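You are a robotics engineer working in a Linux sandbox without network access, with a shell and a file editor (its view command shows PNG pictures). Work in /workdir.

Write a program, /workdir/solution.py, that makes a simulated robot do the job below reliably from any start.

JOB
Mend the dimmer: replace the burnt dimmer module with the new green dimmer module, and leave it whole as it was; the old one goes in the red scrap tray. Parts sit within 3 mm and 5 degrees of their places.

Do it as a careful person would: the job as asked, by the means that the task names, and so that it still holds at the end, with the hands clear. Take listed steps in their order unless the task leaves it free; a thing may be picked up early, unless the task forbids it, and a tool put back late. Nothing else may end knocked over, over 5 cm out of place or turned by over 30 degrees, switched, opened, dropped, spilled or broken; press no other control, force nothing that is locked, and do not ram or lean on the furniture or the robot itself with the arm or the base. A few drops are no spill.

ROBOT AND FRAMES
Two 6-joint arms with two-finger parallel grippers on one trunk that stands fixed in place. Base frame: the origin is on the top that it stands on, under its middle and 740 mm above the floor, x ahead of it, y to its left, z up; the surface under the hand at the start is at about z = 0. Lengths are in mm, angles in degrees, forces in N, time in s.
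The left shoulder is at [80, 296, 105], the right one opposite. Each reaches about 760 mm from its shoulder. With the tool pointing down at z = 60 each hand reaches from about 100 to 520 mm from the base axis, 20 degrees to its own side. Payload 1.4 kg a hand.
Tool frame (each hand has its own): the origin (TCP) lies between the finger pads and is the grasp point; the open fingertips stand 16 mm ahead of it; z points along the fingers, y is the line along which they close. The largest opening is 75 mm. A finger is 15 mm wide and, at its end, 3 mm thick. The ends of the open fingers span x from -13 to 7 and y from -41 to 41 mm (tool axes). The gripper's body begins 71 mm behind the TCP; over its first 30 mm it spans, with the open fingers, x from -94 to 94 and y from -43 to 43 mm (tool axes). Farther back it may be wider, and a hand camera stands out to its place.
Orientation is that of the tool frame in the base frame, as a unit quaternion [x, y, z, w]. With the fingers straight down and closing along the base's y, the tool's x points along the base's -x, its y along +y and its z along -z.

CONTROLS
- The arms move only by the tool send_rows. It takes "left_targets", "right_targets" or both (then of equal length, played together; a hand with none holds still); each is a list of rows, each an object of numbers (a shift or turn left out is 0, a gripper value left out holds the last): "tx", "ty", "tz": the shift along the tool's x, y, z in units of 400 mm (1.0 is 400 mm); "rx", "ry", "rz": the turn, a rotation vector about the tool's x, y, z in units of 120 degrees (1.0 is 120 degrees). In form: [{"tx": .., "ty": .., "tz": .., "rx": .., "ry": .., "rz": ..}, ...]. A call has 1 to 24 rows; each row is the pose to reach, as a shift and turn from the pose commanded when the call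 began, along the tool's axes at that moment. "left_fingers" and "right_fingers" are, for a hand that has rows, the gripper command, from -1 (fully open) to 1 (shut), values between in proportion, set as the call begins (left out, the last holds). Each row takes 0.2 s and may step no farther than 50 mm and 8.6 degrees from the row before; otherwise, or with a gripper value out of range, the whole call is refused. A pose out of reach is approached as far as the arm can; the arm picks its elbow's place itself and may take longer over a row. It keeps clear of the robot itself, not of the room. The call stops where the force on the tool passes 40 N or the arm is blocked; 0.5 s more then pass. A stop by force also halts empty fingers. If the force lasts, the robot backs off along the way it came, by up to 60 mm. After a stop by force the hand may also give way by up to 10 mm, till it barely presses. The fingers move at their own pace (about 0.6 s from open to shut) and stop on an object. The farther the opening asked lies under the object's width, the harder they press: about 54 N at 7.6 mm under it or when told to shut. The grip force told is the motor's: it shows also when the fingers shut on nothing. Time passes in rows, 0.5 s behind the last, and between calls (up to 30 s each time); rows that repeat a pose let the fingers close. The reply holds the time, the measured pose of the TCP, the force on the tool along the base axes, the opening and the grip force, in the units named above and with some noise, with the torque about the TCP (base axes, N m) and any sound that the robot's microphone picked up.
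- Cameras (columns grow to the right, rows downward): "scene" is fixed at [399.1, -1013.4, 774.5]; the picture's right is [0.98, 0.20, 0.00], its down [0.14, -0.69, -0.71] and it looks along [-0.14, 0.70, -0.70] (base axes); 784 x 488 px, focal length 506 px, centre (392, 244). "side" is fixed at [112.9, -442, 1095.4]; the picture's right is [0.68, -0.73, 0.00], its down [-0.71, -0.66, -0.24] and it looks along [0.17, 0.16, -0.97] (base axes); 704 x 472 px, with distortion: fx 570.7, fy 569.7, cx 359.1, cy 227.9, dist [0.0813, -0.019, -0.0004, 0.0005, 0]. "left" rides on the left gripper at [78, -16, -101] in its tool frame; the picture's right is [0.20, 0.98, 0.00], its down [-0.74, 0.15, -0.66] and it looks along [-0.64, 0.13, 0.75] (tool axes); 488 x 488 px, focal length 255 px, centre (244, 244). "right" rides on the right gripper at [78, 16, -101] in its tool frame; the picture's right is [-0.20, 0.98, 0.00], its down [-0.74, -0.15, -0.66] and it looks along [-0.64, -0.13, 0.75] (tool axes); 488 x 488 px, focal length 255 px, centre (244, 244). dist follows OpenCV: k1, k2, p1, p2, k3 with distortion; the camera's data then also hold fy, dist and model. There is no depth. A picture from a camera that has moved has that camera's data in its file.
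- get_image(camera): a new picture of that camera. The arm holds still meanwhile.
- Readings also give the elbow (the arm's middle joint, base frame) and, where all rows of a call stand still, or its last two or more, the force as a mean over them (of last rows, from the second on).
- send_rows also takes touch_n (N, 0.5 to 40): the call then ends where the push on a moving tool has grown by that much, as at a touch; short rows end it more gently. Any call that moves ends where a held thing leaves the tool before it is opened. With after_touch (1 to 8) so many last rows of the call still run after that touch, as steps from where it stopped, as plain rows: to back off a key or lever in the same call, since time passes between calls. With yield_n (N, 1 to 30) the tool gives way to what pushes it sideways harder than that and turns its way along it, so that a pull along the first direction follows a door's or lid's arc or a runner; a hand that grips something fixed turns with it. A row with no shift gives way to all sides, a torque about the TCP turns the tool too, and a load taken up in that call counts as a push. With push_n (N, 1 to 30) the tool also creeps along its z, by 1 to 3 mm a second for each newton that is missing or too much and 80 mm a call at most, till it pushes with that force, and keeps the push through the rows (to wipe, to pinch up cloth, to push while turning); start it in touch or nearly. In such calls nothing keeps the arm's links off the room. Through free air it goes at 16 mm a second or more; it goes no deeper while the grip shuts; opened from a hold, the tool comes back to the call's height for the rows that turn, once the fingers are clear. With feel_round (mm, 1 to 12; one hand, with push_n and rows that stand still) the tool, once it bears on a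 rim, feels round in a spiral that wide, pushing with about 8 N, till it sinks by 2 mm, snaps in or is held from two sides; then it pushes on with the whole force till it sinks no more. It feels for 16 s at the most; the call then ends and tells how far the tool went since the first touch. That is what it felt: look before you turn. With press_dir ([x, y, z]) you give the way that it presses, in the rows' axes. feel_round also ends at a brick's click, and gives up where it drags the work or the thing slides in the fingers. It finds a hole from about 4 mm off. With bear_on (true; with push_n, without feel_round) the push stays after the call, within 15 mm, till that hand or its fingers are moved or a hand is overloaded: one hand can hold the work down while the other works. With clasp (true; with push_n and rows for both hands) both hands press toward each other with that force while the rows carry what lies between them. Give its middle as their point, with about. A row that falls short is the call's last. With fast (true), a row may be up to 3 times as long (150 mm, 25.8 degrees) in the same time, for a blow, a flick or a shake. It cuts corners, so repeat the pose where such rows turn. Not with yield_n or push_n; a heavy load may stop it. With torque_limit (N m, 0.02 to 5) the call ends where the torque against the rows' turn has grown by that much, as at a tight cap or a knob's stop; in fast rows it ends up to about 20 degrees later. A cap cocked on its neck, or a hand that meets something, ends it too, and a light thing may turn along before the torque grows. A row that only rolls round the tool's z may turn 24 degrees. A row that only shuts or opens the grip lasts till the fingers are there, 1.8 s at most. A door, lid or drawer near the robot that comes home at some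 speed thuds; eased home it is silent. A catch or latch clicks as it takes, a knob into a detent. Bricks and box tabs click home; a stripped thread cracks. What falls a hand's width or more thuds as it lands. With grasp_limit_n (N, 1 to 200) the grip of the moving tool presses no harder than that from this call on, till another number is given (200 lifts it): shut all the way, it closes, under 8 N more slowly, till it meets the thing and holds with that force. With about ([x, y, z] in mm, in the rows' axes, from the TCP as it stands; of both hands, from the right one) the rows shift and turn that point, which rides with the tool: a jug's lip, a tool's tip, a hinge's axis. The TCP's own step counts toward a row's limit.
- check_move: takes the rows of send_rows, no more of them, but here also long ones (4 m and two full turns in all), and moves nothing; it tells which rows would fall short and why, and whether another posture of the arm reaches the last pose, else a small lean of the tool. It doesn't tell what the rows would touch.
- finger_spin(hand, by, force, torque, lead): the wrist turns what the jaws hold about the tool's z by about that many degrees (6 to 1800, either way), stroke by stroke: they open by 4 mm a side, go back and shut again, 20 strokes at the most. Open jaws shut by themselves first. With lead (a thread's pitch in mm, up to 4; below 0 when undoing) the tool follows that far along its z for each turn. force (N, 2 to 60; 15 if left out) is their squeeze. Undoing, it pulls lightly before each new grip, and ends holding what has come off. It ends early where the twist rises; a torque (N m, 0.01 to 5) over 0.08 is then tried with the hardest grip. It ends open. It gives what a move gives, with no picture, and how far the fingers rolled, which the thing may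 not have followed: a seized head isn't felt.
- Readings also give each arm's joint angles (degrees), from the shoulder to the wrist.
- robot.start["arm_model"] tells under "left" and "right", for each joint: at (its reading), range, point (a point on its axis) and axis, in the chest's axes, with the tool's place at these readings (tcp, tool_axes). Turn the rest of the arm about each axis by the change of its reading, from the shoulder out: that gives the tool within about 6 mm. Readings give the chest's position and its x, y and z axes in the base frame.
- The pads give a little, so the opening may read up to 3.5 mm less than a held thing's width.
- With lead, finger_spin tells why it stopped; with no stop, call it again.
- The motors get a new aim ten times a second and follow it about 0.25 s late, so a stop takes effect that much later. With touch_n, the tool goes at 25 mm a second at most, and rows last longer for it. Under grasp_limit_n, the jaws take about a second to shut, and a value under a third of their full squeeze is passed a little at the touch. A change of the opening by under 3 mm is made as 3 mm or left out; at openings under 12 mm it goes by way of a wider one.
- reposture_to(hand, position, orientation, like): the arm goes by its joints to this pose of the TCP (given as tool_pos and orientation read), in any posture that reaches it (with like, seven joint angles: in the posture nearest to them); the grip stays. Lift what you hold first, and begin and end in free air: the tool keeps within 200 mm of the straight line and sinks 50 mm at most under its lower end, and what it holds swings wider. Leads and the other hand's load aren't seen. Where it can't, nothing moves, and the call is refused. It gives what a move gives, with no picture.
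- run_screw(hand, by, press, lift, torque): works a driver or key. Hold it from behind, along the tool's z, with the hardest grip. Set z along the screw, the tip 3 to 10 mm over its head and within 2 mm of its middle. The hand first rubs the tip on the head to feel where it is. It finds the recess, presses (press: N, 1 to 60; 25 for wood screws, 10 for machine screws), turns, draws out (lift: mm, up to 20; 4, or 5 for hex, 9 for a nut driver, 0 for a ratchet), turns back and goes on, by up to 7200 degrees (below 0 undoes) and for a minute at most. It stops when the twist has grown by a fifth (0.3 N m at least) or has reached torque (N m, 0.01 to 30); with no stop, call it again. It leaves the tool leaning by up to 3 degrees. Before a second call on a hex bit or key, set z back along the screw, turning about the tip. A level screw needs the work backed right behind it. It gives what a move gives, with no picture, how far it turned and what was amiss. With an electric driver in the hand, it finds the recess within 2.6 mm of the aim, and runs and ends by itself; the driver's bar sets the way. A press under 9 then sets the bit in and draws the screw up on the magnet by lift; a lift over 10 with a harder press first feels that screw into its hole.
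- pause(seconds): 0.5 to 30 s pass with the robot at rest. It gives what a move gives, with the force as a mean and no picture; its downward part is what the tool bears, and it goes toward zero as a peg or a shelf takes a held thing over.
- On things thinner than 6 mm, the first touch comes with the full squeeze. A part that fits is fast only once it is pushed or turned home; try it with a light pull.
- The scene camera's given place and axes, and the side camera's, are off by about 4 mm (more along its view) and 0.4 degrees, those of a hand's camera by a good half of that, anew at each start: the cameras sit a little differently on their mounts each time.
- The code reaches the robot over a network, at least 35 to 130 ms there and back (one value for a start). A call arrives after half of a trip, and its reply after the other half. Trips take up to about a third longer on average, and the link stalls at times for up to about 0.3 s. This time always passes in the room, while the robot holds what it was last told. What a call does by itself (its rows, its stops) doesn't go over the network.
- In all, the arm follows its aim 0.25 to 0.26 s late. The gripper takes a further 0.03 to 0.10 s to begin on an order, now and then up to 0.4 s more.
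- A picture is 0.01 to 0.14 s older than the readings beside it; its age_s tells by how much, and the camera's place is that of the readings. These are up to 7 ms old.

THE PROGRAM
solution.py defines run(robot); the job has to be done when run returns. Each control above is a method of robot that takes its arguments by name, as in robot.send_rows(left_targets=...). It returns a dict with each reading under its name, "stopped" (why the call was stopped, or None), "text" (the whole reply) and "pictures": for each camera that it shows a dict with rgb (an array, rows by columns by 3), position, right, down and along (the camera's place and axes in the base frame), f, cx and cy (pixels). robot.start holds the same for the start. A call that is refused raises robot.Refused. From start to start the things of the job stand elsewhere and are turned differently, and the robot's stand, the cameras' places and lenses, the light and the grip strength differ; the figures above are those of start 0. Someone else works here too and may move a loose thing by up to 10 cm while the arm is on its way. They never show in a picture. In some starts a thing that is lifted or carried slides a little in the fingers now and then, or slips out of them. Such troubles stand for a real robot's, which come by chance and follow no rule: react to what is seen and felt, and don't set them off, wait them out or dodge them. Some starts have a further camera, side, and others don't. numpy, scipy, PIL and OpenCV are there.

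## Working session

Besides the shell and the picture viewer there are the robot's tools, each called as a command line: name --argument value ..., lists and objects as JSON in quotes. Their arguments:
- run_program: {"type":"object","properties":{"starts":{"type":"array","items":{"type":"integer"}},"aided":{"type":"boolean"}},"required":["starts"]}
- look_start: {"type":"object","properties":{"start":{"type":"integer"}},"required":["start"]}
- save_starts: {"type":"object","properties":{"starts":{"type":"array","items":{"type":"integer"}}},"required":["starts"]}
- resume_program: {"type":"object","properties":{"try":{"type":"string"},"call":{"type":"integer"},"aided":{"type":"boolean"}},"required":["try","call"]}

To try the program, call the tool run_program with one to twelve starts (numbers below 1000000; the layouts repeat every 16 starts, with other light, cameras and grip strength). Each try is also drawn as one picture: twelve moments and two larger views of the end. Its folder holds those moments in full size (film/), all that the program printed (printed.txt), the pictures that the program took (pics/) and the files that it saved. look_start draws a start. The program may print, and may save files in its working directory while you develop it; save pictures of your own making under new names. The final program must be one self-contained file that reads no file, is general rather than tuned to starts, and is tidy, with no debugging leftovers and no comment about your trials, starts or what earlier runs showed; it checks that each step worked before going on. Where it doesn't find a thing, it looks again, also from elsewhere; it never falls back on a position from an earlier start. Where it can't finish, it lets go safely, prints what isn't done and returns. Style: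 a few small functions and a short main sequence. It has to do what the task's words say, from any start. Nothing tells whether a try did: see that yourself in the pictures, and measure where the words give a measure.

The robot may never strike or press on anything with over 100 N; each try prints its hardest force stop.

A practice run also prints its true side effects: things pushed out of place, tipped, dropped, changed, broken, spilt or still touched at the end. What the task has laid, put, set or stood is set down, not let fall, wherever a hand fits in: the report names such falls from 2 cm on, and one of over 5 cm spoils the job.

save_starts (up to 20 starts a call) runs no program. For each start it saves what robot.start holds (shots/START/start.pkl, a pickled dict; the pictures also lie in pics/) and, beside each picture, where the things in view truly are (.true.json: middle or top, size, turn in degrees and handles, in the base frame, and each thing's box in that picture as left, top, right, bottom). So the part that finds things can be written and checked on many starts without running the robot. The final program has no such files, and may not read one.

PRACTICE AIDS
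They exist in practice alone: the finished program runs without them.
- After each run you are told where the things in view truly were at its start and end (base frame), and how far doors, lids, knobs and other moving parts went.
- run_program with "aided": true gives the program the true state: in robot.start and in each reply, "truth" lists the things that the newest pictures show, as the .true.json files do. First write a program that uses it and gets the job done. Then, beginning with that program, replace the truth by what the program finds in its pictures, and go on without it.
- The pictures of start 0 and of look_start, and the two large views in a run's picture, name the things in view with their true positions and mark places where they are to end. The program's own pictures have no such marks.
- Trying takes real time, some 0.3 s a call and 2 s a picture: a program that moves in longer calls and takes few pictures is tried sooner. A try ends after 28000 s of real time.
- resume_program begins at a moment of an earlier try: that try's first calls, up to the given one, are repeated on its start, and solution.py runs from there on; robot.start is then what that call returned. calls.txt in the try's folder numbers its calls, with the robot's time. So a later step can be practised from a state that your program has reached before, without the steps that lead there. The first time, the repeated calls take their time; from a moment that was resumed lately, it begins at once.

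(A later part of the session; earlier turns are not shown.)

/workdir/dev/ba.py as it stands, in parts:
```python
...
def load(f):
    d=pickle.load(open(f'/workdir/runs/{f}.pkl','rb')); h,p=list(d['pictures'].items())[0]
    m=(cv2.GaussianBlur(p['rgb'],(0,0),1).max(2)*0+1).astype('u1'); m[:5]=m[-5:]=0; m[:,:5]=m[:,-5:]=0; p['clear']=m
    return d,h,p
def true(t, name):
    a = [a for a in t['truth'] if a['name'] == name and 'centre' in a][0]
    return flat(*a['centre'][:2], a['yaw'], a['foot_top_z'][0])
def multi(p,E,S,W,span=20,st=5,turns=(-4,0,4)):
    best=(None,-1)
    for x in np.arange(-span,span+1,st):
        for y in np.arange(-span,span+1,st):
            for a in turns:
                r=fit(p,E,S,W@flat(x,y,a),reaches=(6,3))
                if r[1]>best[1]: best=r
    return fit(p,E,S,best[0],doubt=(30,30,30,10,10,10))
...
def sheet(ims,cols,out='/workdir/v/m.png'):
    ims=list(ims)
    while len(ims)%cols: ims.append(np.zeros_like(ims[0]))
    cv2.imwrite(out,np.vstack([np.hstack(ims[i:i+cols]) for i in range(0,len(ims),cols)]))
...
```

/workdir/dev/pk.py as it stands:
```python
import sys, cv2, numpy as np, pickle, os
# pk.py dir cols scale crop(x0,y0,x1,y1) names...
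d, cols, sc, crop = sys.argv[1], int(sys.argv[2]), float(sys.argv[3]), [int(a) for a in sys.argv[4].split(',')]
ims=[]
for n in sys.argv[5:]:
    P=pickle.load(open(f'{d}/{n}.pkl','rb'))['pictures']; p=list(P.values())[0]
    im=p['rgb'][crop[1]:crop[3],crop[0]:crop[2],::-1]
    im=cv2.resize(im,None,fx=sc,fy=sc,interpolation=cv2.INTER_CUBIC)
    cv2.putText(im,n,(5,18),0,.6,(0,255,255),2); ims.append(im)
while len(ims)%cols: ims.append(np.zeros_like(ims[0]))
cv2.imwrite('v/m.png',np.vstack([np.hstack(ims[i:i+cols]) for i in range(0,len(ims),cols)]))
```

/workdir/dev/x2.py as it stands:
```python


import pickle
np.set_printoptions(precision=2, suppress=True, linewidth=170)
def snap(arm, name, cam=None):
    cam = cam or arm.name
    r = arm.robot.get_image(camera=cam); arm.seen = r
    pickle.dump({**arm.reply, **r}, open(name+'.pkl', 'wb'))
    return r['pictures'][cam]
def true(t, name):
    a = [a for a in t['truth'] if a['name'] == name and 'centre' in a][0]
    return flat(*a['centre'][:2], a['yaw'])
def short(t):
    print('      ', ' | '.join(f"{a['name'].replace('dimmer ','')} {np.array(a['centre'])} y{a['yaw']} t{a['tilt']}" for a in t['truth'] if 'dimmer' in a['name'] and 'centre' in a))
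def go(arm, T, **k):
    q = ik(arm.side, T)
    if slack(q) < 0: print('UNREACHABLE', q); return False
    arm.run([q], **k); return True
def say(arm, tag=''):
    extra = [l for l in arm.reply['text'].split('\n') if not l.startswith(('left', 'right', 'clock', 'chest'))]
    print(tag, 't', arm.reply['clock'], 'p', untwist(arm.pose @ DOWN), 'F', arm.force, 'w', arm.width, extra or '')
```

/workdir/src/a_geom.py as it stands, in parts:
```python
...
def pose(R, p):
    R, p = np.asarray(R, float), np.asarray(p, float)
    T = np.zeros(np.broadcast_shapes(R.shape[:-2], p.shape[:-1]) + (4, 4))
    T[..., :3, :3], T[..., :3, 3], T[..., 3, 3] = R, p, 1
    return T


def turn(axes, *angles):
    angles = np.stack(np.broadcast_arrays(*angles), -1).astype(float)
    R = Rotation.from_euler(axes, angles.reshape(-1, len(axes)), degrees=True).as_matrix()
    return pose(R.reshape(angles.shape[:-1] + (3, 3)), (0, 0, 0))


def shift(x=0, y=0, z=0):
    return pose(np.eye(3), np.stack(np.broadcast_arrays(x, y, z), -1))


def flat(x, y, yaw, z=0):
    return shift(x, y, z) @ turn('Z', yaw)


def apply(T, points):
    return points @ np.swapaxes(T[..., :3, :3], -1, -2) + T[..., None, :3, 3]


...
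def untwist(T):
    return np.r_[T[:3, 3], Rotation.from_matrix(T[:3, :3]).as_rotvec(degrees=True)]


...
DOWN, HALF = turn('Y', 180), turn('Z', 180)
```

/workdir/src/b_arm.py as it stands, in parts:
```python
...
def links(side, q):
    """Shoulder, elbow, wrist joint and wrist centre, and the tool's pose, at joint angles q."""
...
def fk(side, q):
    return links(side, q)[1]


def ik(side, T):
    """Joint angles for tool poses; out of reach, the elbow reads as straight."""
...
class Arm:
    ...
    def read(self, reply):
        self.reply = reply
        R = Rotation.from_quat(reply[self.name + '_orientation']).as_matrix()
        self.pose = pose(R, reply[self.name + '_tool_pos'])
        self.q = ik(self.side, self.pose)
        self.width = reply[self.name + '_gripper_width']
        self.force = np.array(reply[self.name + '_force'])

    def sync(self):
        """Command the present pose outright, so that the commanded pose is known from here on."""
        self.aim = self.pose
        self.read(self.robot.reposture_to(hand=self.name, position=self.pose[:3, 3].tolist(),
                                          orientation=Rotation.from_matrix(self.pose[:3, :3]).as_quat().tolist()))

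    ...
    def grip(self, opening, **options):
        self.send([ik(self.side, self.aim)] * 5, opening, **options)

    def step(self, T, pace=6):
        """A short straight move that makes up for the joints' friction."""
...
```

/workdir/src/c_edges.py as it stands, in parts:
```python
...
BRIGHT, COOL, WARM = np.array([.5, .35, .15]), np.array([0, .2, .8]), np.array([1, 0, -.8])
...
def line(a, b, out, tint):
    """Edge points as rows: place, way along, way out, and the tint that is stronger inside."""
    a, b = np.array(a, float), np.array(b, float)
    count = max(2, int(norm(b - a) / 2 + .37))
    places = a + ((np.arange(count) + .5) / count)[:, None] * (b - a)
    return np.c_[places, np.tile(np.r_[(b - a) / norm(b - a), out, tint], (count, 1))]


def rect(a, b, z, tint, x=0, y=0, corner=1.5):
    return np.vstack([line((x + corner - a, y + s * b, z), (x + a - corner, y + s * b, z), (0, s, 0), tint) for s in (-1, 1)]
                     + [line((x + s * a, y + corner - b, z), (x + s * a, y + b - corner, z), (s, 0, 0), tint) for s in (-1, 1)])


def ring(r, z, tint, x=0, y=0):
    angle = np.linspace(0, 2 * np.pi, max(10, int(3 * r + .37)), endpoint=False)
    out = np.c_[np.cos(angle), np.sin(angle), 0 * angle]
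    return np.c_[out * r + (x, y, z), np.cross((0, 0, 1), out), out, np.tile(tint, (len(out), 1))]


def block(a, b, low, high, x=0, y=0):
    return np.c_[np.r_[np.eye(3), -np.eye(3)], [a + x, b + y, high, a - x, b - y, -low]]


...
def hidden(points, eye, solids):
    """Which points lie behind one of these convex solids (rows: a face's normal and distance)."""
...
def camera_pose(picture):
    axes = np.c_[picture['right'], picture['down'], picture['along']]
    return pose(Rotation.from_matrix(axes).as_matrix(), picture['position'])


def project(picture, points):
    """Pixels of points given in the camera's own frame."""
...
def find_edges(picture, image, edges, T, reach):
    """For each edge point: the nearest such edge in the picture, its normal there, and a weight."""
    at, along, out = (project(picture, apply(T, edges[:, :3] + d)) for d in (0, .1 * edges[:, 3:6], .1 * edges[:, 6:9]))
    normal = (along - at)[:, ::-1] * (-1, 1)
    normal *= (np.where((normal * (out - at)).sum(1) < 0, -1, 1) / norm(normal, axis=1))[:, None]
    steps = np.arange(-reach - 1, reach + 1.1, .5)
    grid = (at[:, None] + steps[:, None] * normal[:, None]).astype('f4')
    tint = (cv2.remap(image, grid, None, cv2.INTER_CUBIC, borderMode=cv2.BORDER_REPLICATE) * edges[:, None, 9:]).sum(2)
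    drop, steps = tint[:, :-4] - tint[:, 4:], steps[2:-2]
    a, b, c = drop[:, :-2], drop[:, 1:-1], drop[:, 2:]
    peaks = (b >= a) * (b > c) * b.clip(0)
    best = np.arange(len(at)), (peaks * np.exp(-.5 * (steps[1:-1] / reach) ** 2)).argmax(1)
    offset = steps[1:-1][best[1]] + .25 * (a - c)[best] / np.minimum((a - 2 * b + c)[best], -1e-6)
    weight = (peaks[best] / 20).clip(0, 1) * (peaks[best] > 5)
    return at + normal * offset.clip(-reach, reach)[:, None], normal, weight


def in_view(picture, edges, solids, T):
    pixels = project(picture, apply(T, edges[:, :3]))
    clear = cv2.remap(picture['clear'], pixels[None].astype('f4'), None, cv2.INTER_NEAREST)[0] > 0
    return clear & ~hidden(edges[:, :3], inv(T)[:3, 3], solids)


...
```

View /workdir/v/m.png

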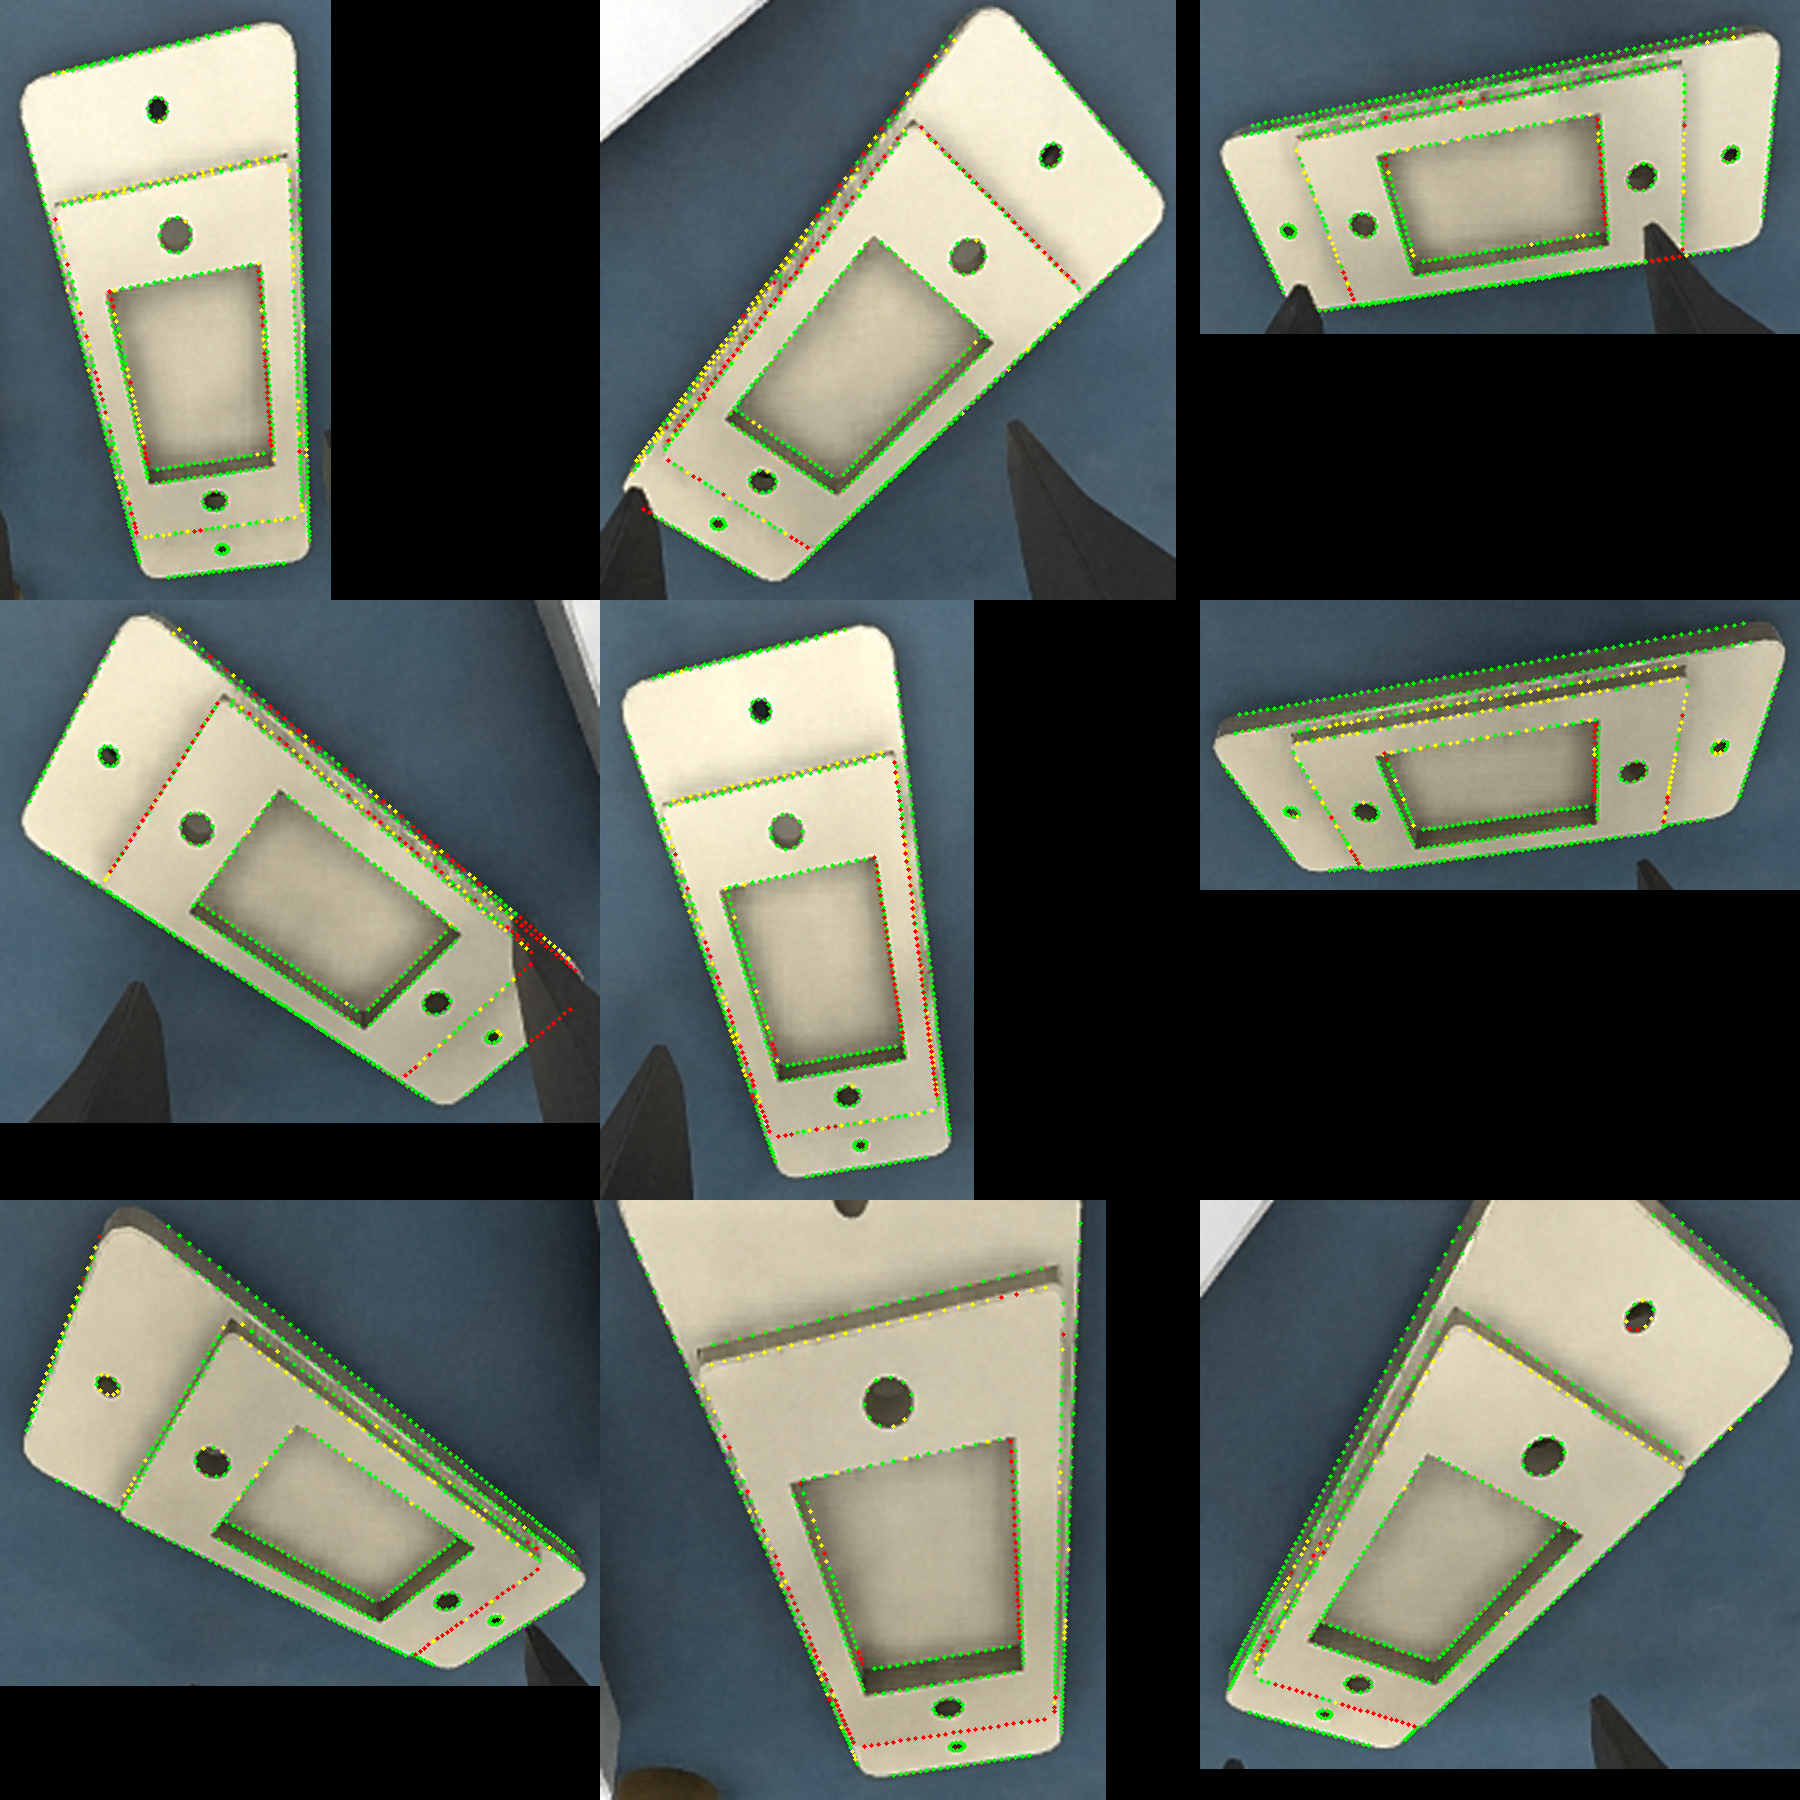

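```bash
cd /workdir; cat > src/d_room.py <<'EOF'


# ---------------------------------------------------------------- keeping clear

def hand_balls(side, opening):
    """The gripper and its camera as balls (x, y, z, radius) in the tool's frame."""
    half = [(-3, 1, 11, 6), (-8, 2, -5, 11), (-8, 5, -25, 13), (-28, 5, -25, 13),
            (-8, 10, -50, 17), (-38, 10, -50, 17), (-70, 10, -55, 17)]
    half = [(x, y + opening / 2, z, r) for x, y, z, r in half]
    half += [(x, max(28, opening / 2 + 14), -78, 20) for x in (-12, -44, -76)]
    return np.array(half + [(x, -y, z, r) for x, y, z, r in half] + [(-44, 0, z, 34) for z in (-90, -125, -160)]
                    + [(84, -16 * side, -106, 20), (50, -11 * side, -112, 10), (20, -7 * side, -118, 10)])


def arm_balls(side, q, opening):
    """Centres and radii of the balls that fill an arm at these joint angles."""
    (shoulder, elbow, wrist, centre), tool = links(side, q)
    hand = hand_balls(side, opening)
    limbs = [shoulder + (elbow - shoulder) * t for t in np.linspace(0, 1, 6)]
    limbs += [elbow + (wrist - elbow) * t for t in np.linspace(.2, 1, 5)]
    limbs += [centre - 62 * turn('ZY', q[..., 0], q[..., 1:4].sum(-1))[..., :3, 0]]
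    return np.concatenate([apply(tool, hand[:, :3]), np.stack(limbs, -2)], -2), np.r_[hand[:, 3], [42] * 11, 35]


def gap(one, other):
    (a, ra), (b, rb) = one, other
    square = (a ** 2).sum(-1)[..., :, None] + (b ** 2).sum(-1)[..., None, :] - 2 * a @ np.swapaxes(b, -1, -2)
    return (np.sqrt(square.clip(0)) - ra[:, None] - rb).min((-1, -2))
EOF
cat > dev/e11.py <<'EOF'
MOUNT = pose(np.c_[[.2,.98,0],[-.74,.15,-.66],[-.64,.13,.75]], (78,-16,-101))
def viewer(T, dist, z0):
    rng = np.random.default_rng(0); other = arm_balls(-1, ik(-1, T), 60)
    q = rng.uniform([-80,-30,40,-80,-80,-110],[20,60,160,80,80,110], (400000, 6)); C = fk(1, q) @ MOUNT
    c = (T @ shift(z=z0))[:3, 3]; d = c - C[:, :3, 3]; n = norm(d, axis=1); loc = np.einsum('nij,ni->nj', C[:, :3, :3], d)
    ok = (abs(n-dist) < 25) & (-(d @ T[:3, 2])/n > .85) & (abs(loc[:, 0]/loc[:, 2]) < .4) & (loc[:, 1]/loc[:, 2] < -.25) & (loc[:, 1]/loc[:, 2] > -.7) & (loc[:, 2] > 0)
    q = q[ok]; B = arm_balls(1, q, 75); g = np.minimum(gap(B, other), (B[0][..., 2]-B[1]).min(1)-40); g = np.minimum(g, 480-B[0][..., 0].max(1))
    print(len(q), g.max(), q[g.argmax()]); return q[g.argmax()]
SHOW = shift(260, -30, 260) @ turn('ZY', 70, 75)
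def run(robot):
    R = Arm(robot, 'right'); L = Arm(robot, 'left'); R.sync(); L.sync()
    print(ik(-1, SHOW)); q = viewer(SHOW, 140, 20); home = L.q
    for name, W, z in (('cover', flat(243+5, -155, -51), 22), ('knob', flat(329+5, -200, -33), 19), ('mod', flat(258, -452, -61), 24)):
        go(R, W @ shift(z=110) @ DOWN); go(R, W @ shift(z=z+30) @ DOWN); R.step(W @ shift(z=z) @ DOWN); snap(R, name+'0'); R.grip(0); snap(R, name+'1'); say(R); G = R.pose
        go(R, W @ shift(z=110) @ DOWN); snap(R, name+'2'); go(R, SHOW); L.run([q]); snap(L, name+'3'); go(R, SHOW @ shift(z=20) @ turn('Y', 20) @ shift(z=-20)); snap(L, name+'4'); L.run([home])
        go(R, W @ shift(z=110) @ DOWN); go(R, shift(z=15) @ G); R.step(G); R.grip(75); go(R, W @ shift(z=110) @ DOWN); snap(R, name+'5'); short(R.seen)
EOF
cat src/a_geom.py src/b_arm.py src/c_edges.py src/d_room.py dev/x2.py dev/e11.py > solution.py; python - <<'EOF'
exec(open('/workdir/solution.py').read())
print(ik(-1,SHOW)); q=viewer(SHOW,140,20); print(fk(1,q))
EOF
tail -3 runs/015_start12/calls.txt
```

```text
[ 37.51 -34.62 158.12 -51.12  31.26   9.36]
61 23.0 [-22.7    9.75  83.26  56.85 -72.27 -31.9 ]
[[ -0.97   0.05  -0.23 302.14]
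 [  0.23   0.26  -0.94  19.31]
 [  0.01  -0.96  -0.26 304.82]
 [  0.     0.     0.     1.  ]]
144 148.3 s get_image
145 150.3 s send_rows
146 150.5 s get_image
```

resume_program --try "015_start12" --call 145 --aided true

```text
start 12: the program ran to its end; ended at 259 s after 62 calls; force stops 0; side effects: none; picture: runs/016_start12/film.png
truly, at the start (base frame, mm): dimmer base middle [313.0, -82.0, 6.0], turned -32.0 degrees; green dimmer module middle [258.0, -452.0, 20.0], turned -61.0 degrees; dimmer cover middle [313.0, -82.0, 21.0], turned -32.0 degrees; dimmer knob middle [313.0, -82.0, 43.0], turned -32.0 degrees; red scrap tray top [344.0, 306.0, 4.0], turned -51.0 degrees; scrap tray middle [344.0, 306.0, 15.0], turned -51.0 degrees; masking tape middle [698.0, 290.0, 13.0], turned -6.0 degrees; leaflet middle [591.0, -30.0, 133.0], turned -104.0 degrees; bench bin middle [718.0, 470.0, 30.0], turned -92.0 degrees; bench bin middle [718.0, -530.0, 30.0], turned -88.0 degrees
truly, at the end (base frame, mm): dimmer base middle [314.0, -79.0, 6.0], turned -32.0 degrees; green dimmer module middle [259.0, -451.0, 20.0], turned -60.0 degrees; dimmer cover middle [242.0, -155.0, 13.0], turned -51.0 degrees; dimmer knob middle [330.0, -199.0, 9.0], turned -33.0 degrees; burnt dimmer module middle [229.0, -330.0, 20.0], turned -30.0 degrees; red scrap tray top [344.0, 306.0, 4.0], turned -51.0 degrees; scrap tray middle [344.0, 306.0, 15.0], turned -51.0 degrees; leaflet middle [591.0, -30.0, 133.0], turned -104.0 degrees
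[ 37.51 -34.62 158.12 -51.12  31.26   9.36]
61 23.0 [-22.7    9.75  83.26  56.85 -72.27 -31.9 ]
 t 161.4 p [ 246.3  -155.1    20.1    -0.      0.36  -51.18] F [-0.1 -0.3  2.3] w 58.3 ['stops so far: 1']
       base [314. -79.   6.] y-32.0 t0 | green module [ 258. -452.   20.] y-61.0 t0 | cover [ 242. -155.   13.] y-51.0 t0 | knob [ 329. -200.    9.] y-33.0 t0 | burnt module [ 229. -330.   20.] y-30.0 t0
 t 196.5 p [ 332.4  -199.3    17.2     0.12    0.23  -32.63] F [-0.1 -0.3  2. ] w 31.0 ['stops so far: 1']
       base [314. -79.   6.] y-32.0 t0 | green module [ 258. -452.   20.] y-61.0 t0 | cover [ 242. -155.   13.] y-51.0 t0 | knob [ 330. -199.    9.] y-33.0 t0 | burnt module [ 229. -330.   20.] y-30.0 t0
 t 231.5 p [ 257.3  -452.4    22.9     0.12    0.36  -60.77] F [-0.7 -0.7  3.2] w 37.2 ['stops so far: 1']
       base [314. -79.   6.] y-32.0 t0 | green module [ 259. -451.   20.] y-60.0 t0 | cover [ 242. -155.   13.] y-51.0 t0 | knob [ 330. -199.    9.] y-33.0 t0 | burnt module [ 229. -330.   20.] y-30.0 t0
```

```bash
cd /workdir; python dev/pk.py runs/016_start12 3 2.2 120,0,400,280 cover3 knob3 mod3 cover4 knob4 mod4
```

```text
(no output)
```

View /workdir/v/m.png

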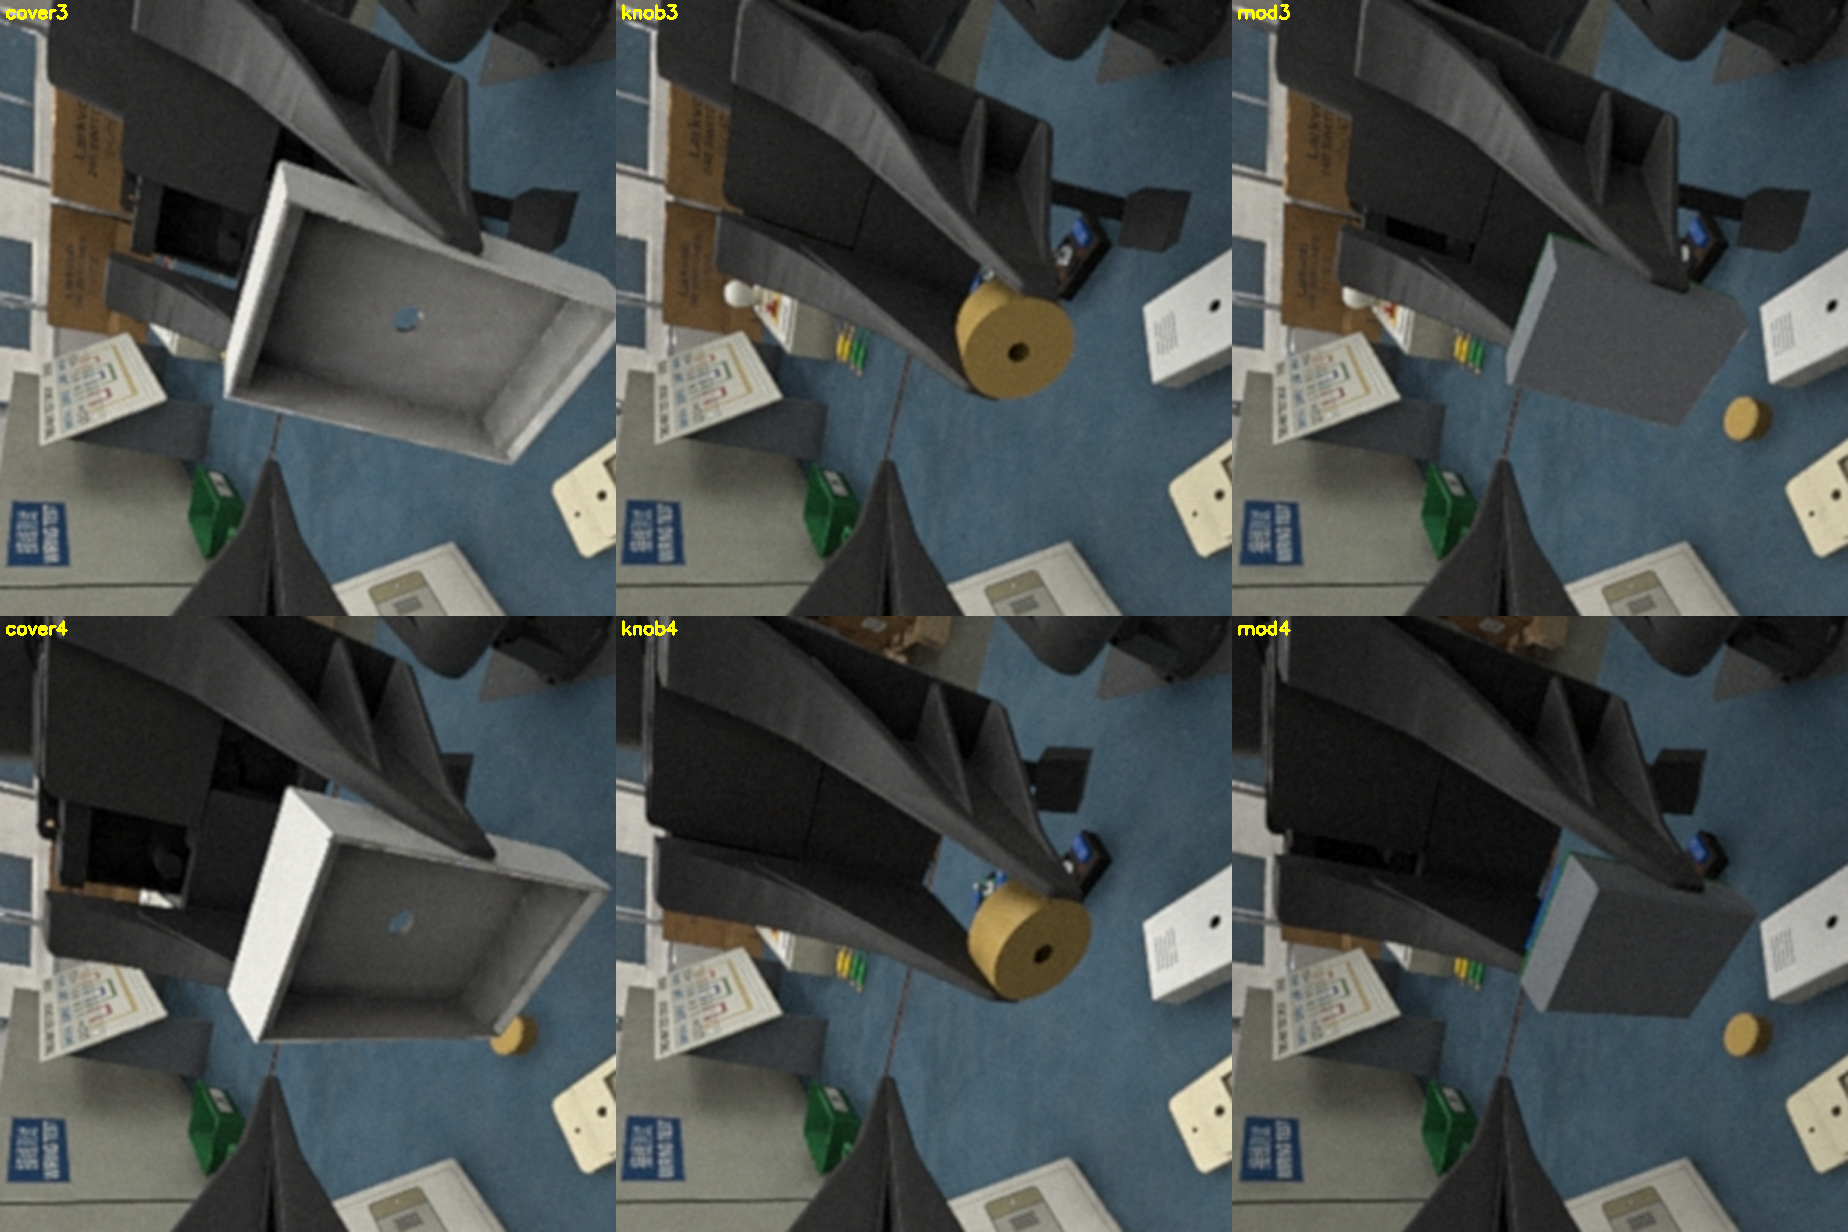

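```bash
cd /workdir; python - <<'EOF'
import re
s=open('src/c_edges.py').read()
s=s.replace('''    """Edge points as rows: place, way along, way out, and the tint that is stronger inside."""''','''    """Edge points as rows: place, way along, way out, the tint that is stronger inside, and a flag."""''')
s=s.replace("out, tint], (count, 1))]","out, tint, 0], (count, 1))]").replace("np.tile(tint, (len(out), 1))]","np.tile(np.r_[tint, 0], (len(out), 1))]")
s=s.replace("edges[:, None, 9:]).sum(2)","edges[:, None, 9:12]).sum(2)")
s=s.replace('''def block(''','''def outline(edges):
    """Flag top edges that show only where the side below them is turned away."""
    return np.c_[edges[:, :12], np.ones(len(edges))]


def block(''',1)
s=s.replace('''    return clear & ~hidden(edges[:, :3], inv(T)[:3, 3], solids)''','''    eye = inv(T)[:3, 3]
    facing = ((eye - edges[:, :3]) * edges[:, 6:9]).sum(1) * edges[:, 12] > 0
    return clear & ~facing & ~hidden(edges[:, :3], eye, solids)''')
open('src/c_edges.py','w').write(s)
EOF
cat >> dev/ba.py <<'EOF'
def rectify(p,W,z,a,b,sc=8):
    X,Y=np.meshgrid(np.arange(-a*sc,a*sc+1)/sc,np.arange(b*sc,-b*sc-1,-1)/sc); T=inv(camera_pose(p))@W
    uv=project(p,apply(T,np.dstack([X,Y,X*0+z]))).astype('f4')
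    im=cv2.remap(np.ascontiguousarray(p['rgb'][:,:,::-1]),uv[...,0],uv[...,1],cv2.INTER_CUBIC)
    for x in range(-a//10*10+10,a,10):
        for y in range(-b//10*10+10,b,10): cv2.drawMarker(im,(int((x+a)*sc),int((b-y)*sc)),(0,0,255),cv2.MARKER_CROSS,7)
    return im
EOF
cat > dev/t9.py <<'EOF'
exec(open('dev/ba.py').read())
E=np.vstack([rect(52.5,29.5,25,BRIGHT),ring(4,25,-BRIGHT),rect(52.5,29.5,0,WARM)]); S=[block(52.5,29.5,0,25)]
ims=[]
for f in ('016_start12/cover5','016_start12/cover0'):
    d,h,p=load(f); W,q=multi(p,E,S,true(d,'dimmer cover'),15); print(q); ims.append(rectify(p,W,25,60,35,8))
for f in ('016_start12/knob5','016_start12/knob0','016_start12/knob1','016_start12/knob2'):
    d,h,p=load(f); ims.append(cv2.resize(p['rgb'][130:270,130:370,::-1],(961,561),interpolation=cv2.INTER_CUBIC))
sheet(ims,2)
EOF
python dev/t9.py
```

```text
1.0
0.9444444444444444
```

View /workdir/v/m.png

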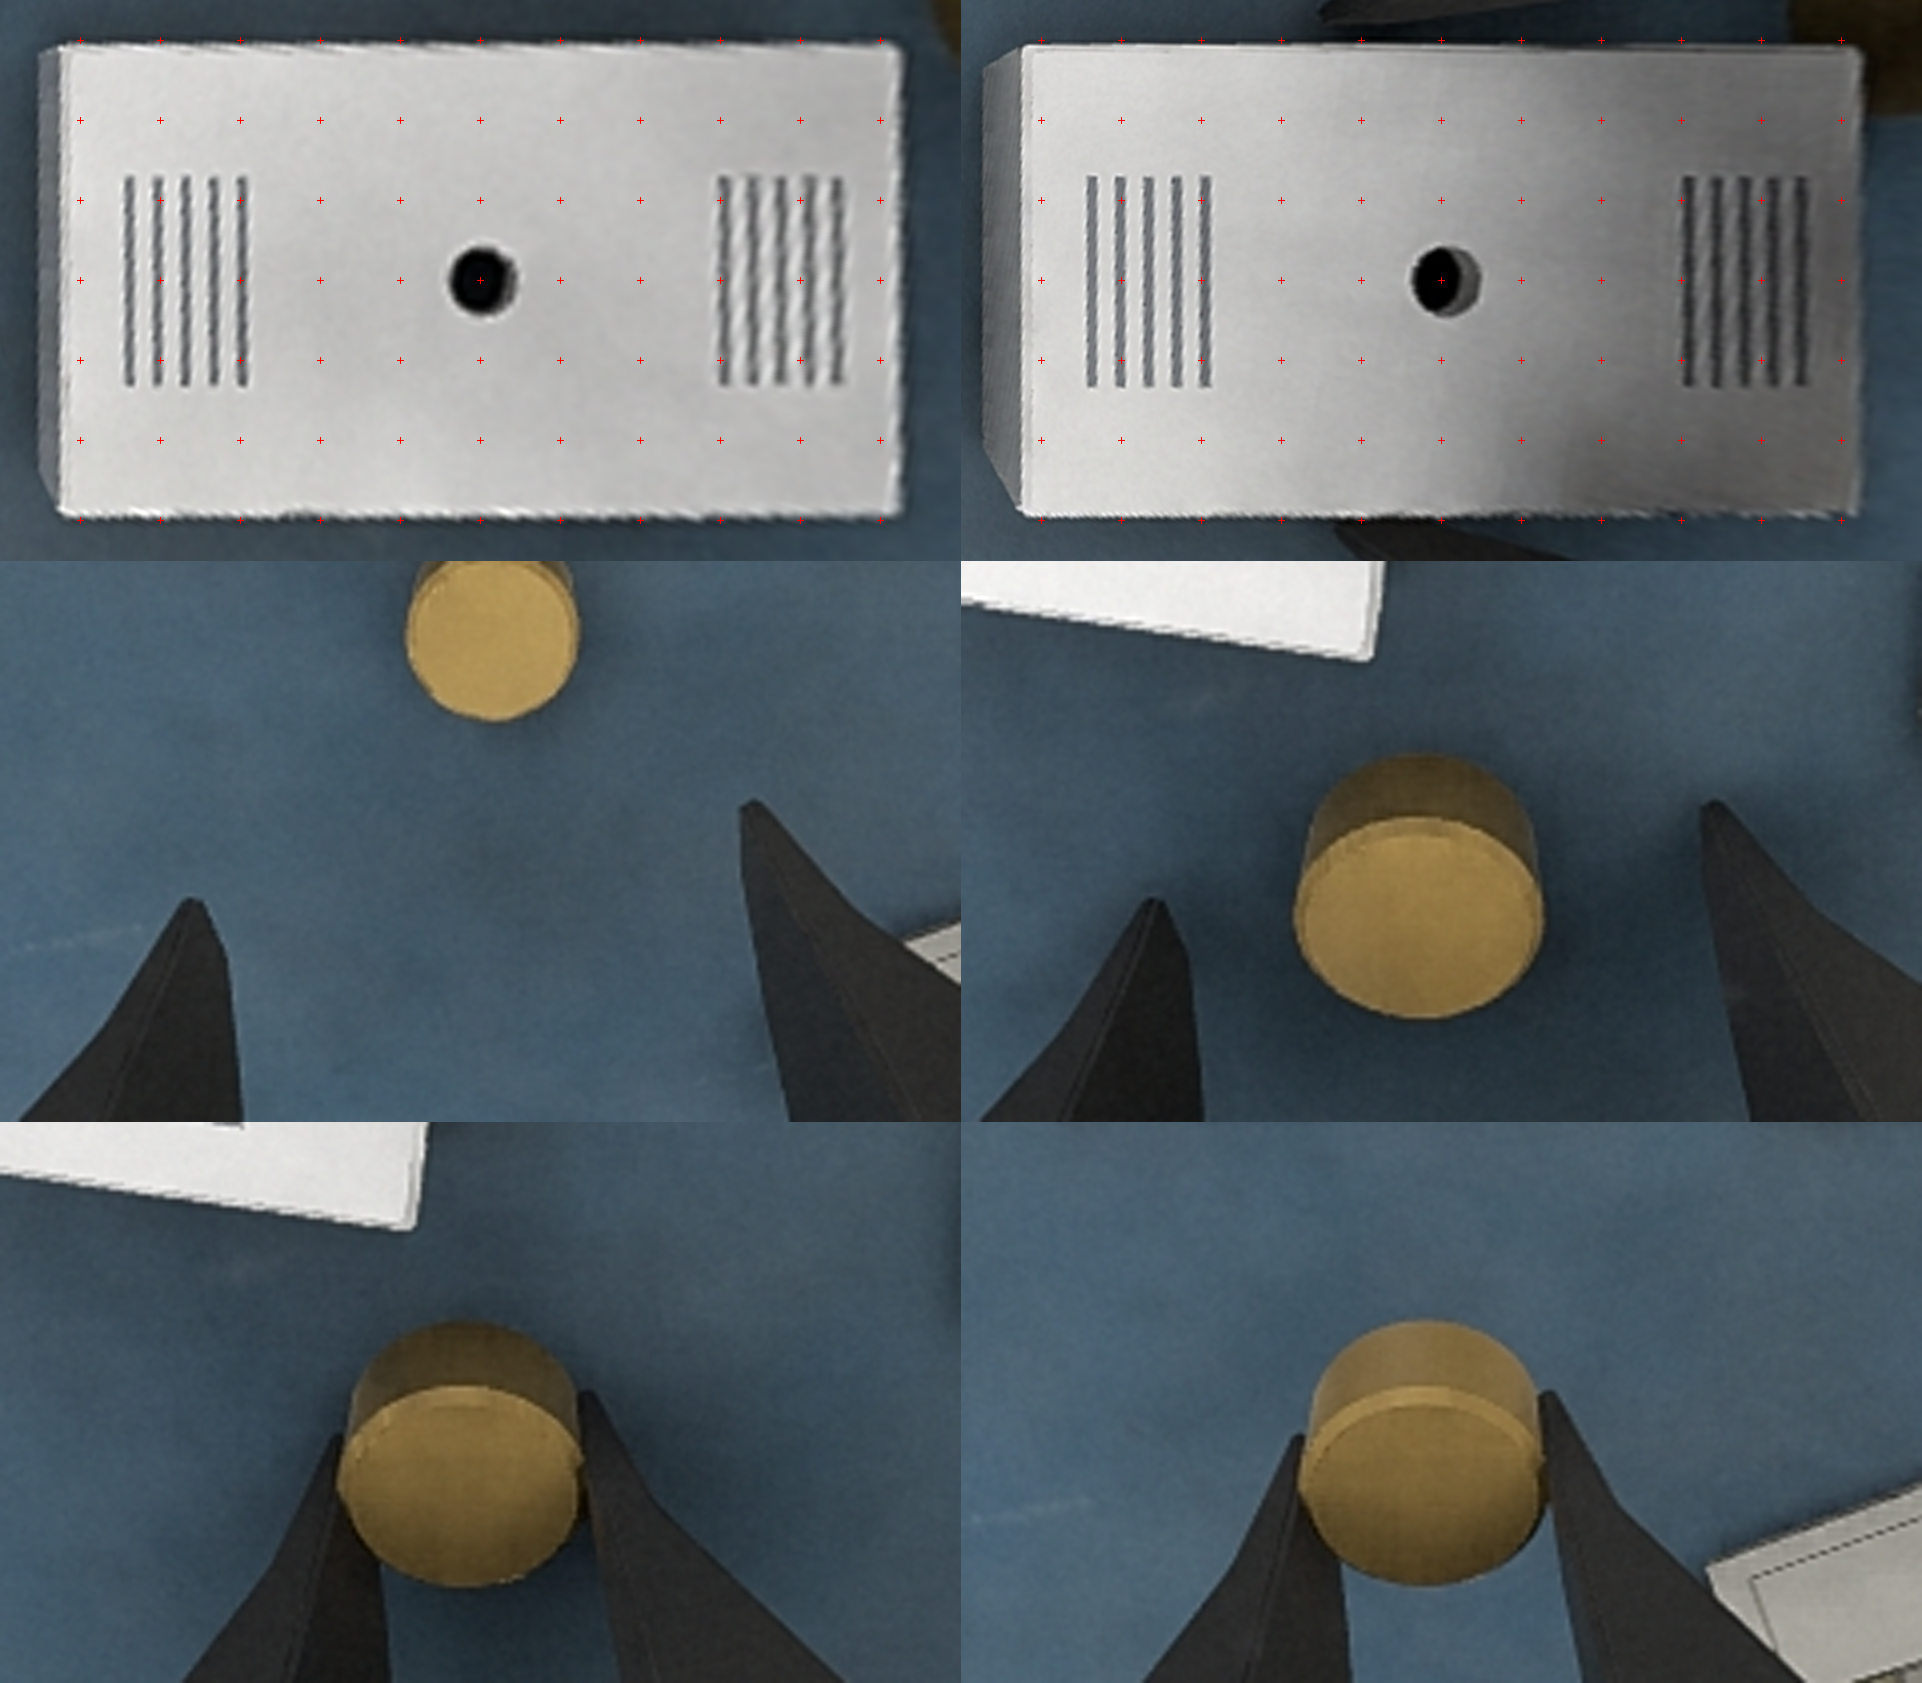

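```bash
cd /workdir; cat > dev/t10.py <<'EOF'
exec(open('dev/ba.py').read())
FINGER=np.array([(-5,0,17),(3,0,17),(-5,3,17),(3,3,17),(8,0,-60),(8,27,-60),(-70,0,-60),(-70,14,-60)],float)
ims=[]
for f in ('016_start12/knob5','016_start12/knob2','016_start12/cover2','012_start12/c7','016_start12/mod2','016_start12/cover3'):
    d,h,p=load(f); T=inv(camera_pose(p))@pose(Rotation.from_quat(d[h+'_orientation']).as_matrix(),d[h+'_tool_pos']); w=d[h+'_gripper_width']
    print(h,w,untwist(inv(T)))
    im=cv2.resize((255*(p['rgb'][:,:,::-1]/255.)**.6).astype('u1'),None,fx=1.3,fy=1.3)
    for s in (-1,1):
        uv=project(p,apply(T,(FINGER+(0,w/2,0))*(1,s,1)))
        cv2.polylines(im,[cv2.convexHull(np.int32(uv*1.3))],True,(0,0,255),1)
        for q in uv: cv2.circle(im,tuple(np.int32(q*1.3)),2,(0,255,0),-1)
    ims.append(im)
sheet(ims,3)
EOF
python dev/t10.py
```

```text
right 74.9 [  78.82   16.23 -100.42  -29.44  -36.36   96.86]
right 31.0 [  78.76   16.24 -100.21  -29.42  -36.32   96.79]
right 58.3 [  78.78   15.53 -100.51  -29.49  -36.21   96.89]
left 0.0 [  77.81  -15.23 -100.47  -34.34  -28.04   74.66]
right 37.2 [  78.2    15.63 -100.07  -29.56  -36.31   96.77]
left 0.0 [ 77.64 -16.6  -99.88 -34.25 -27.91  74.72]
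```

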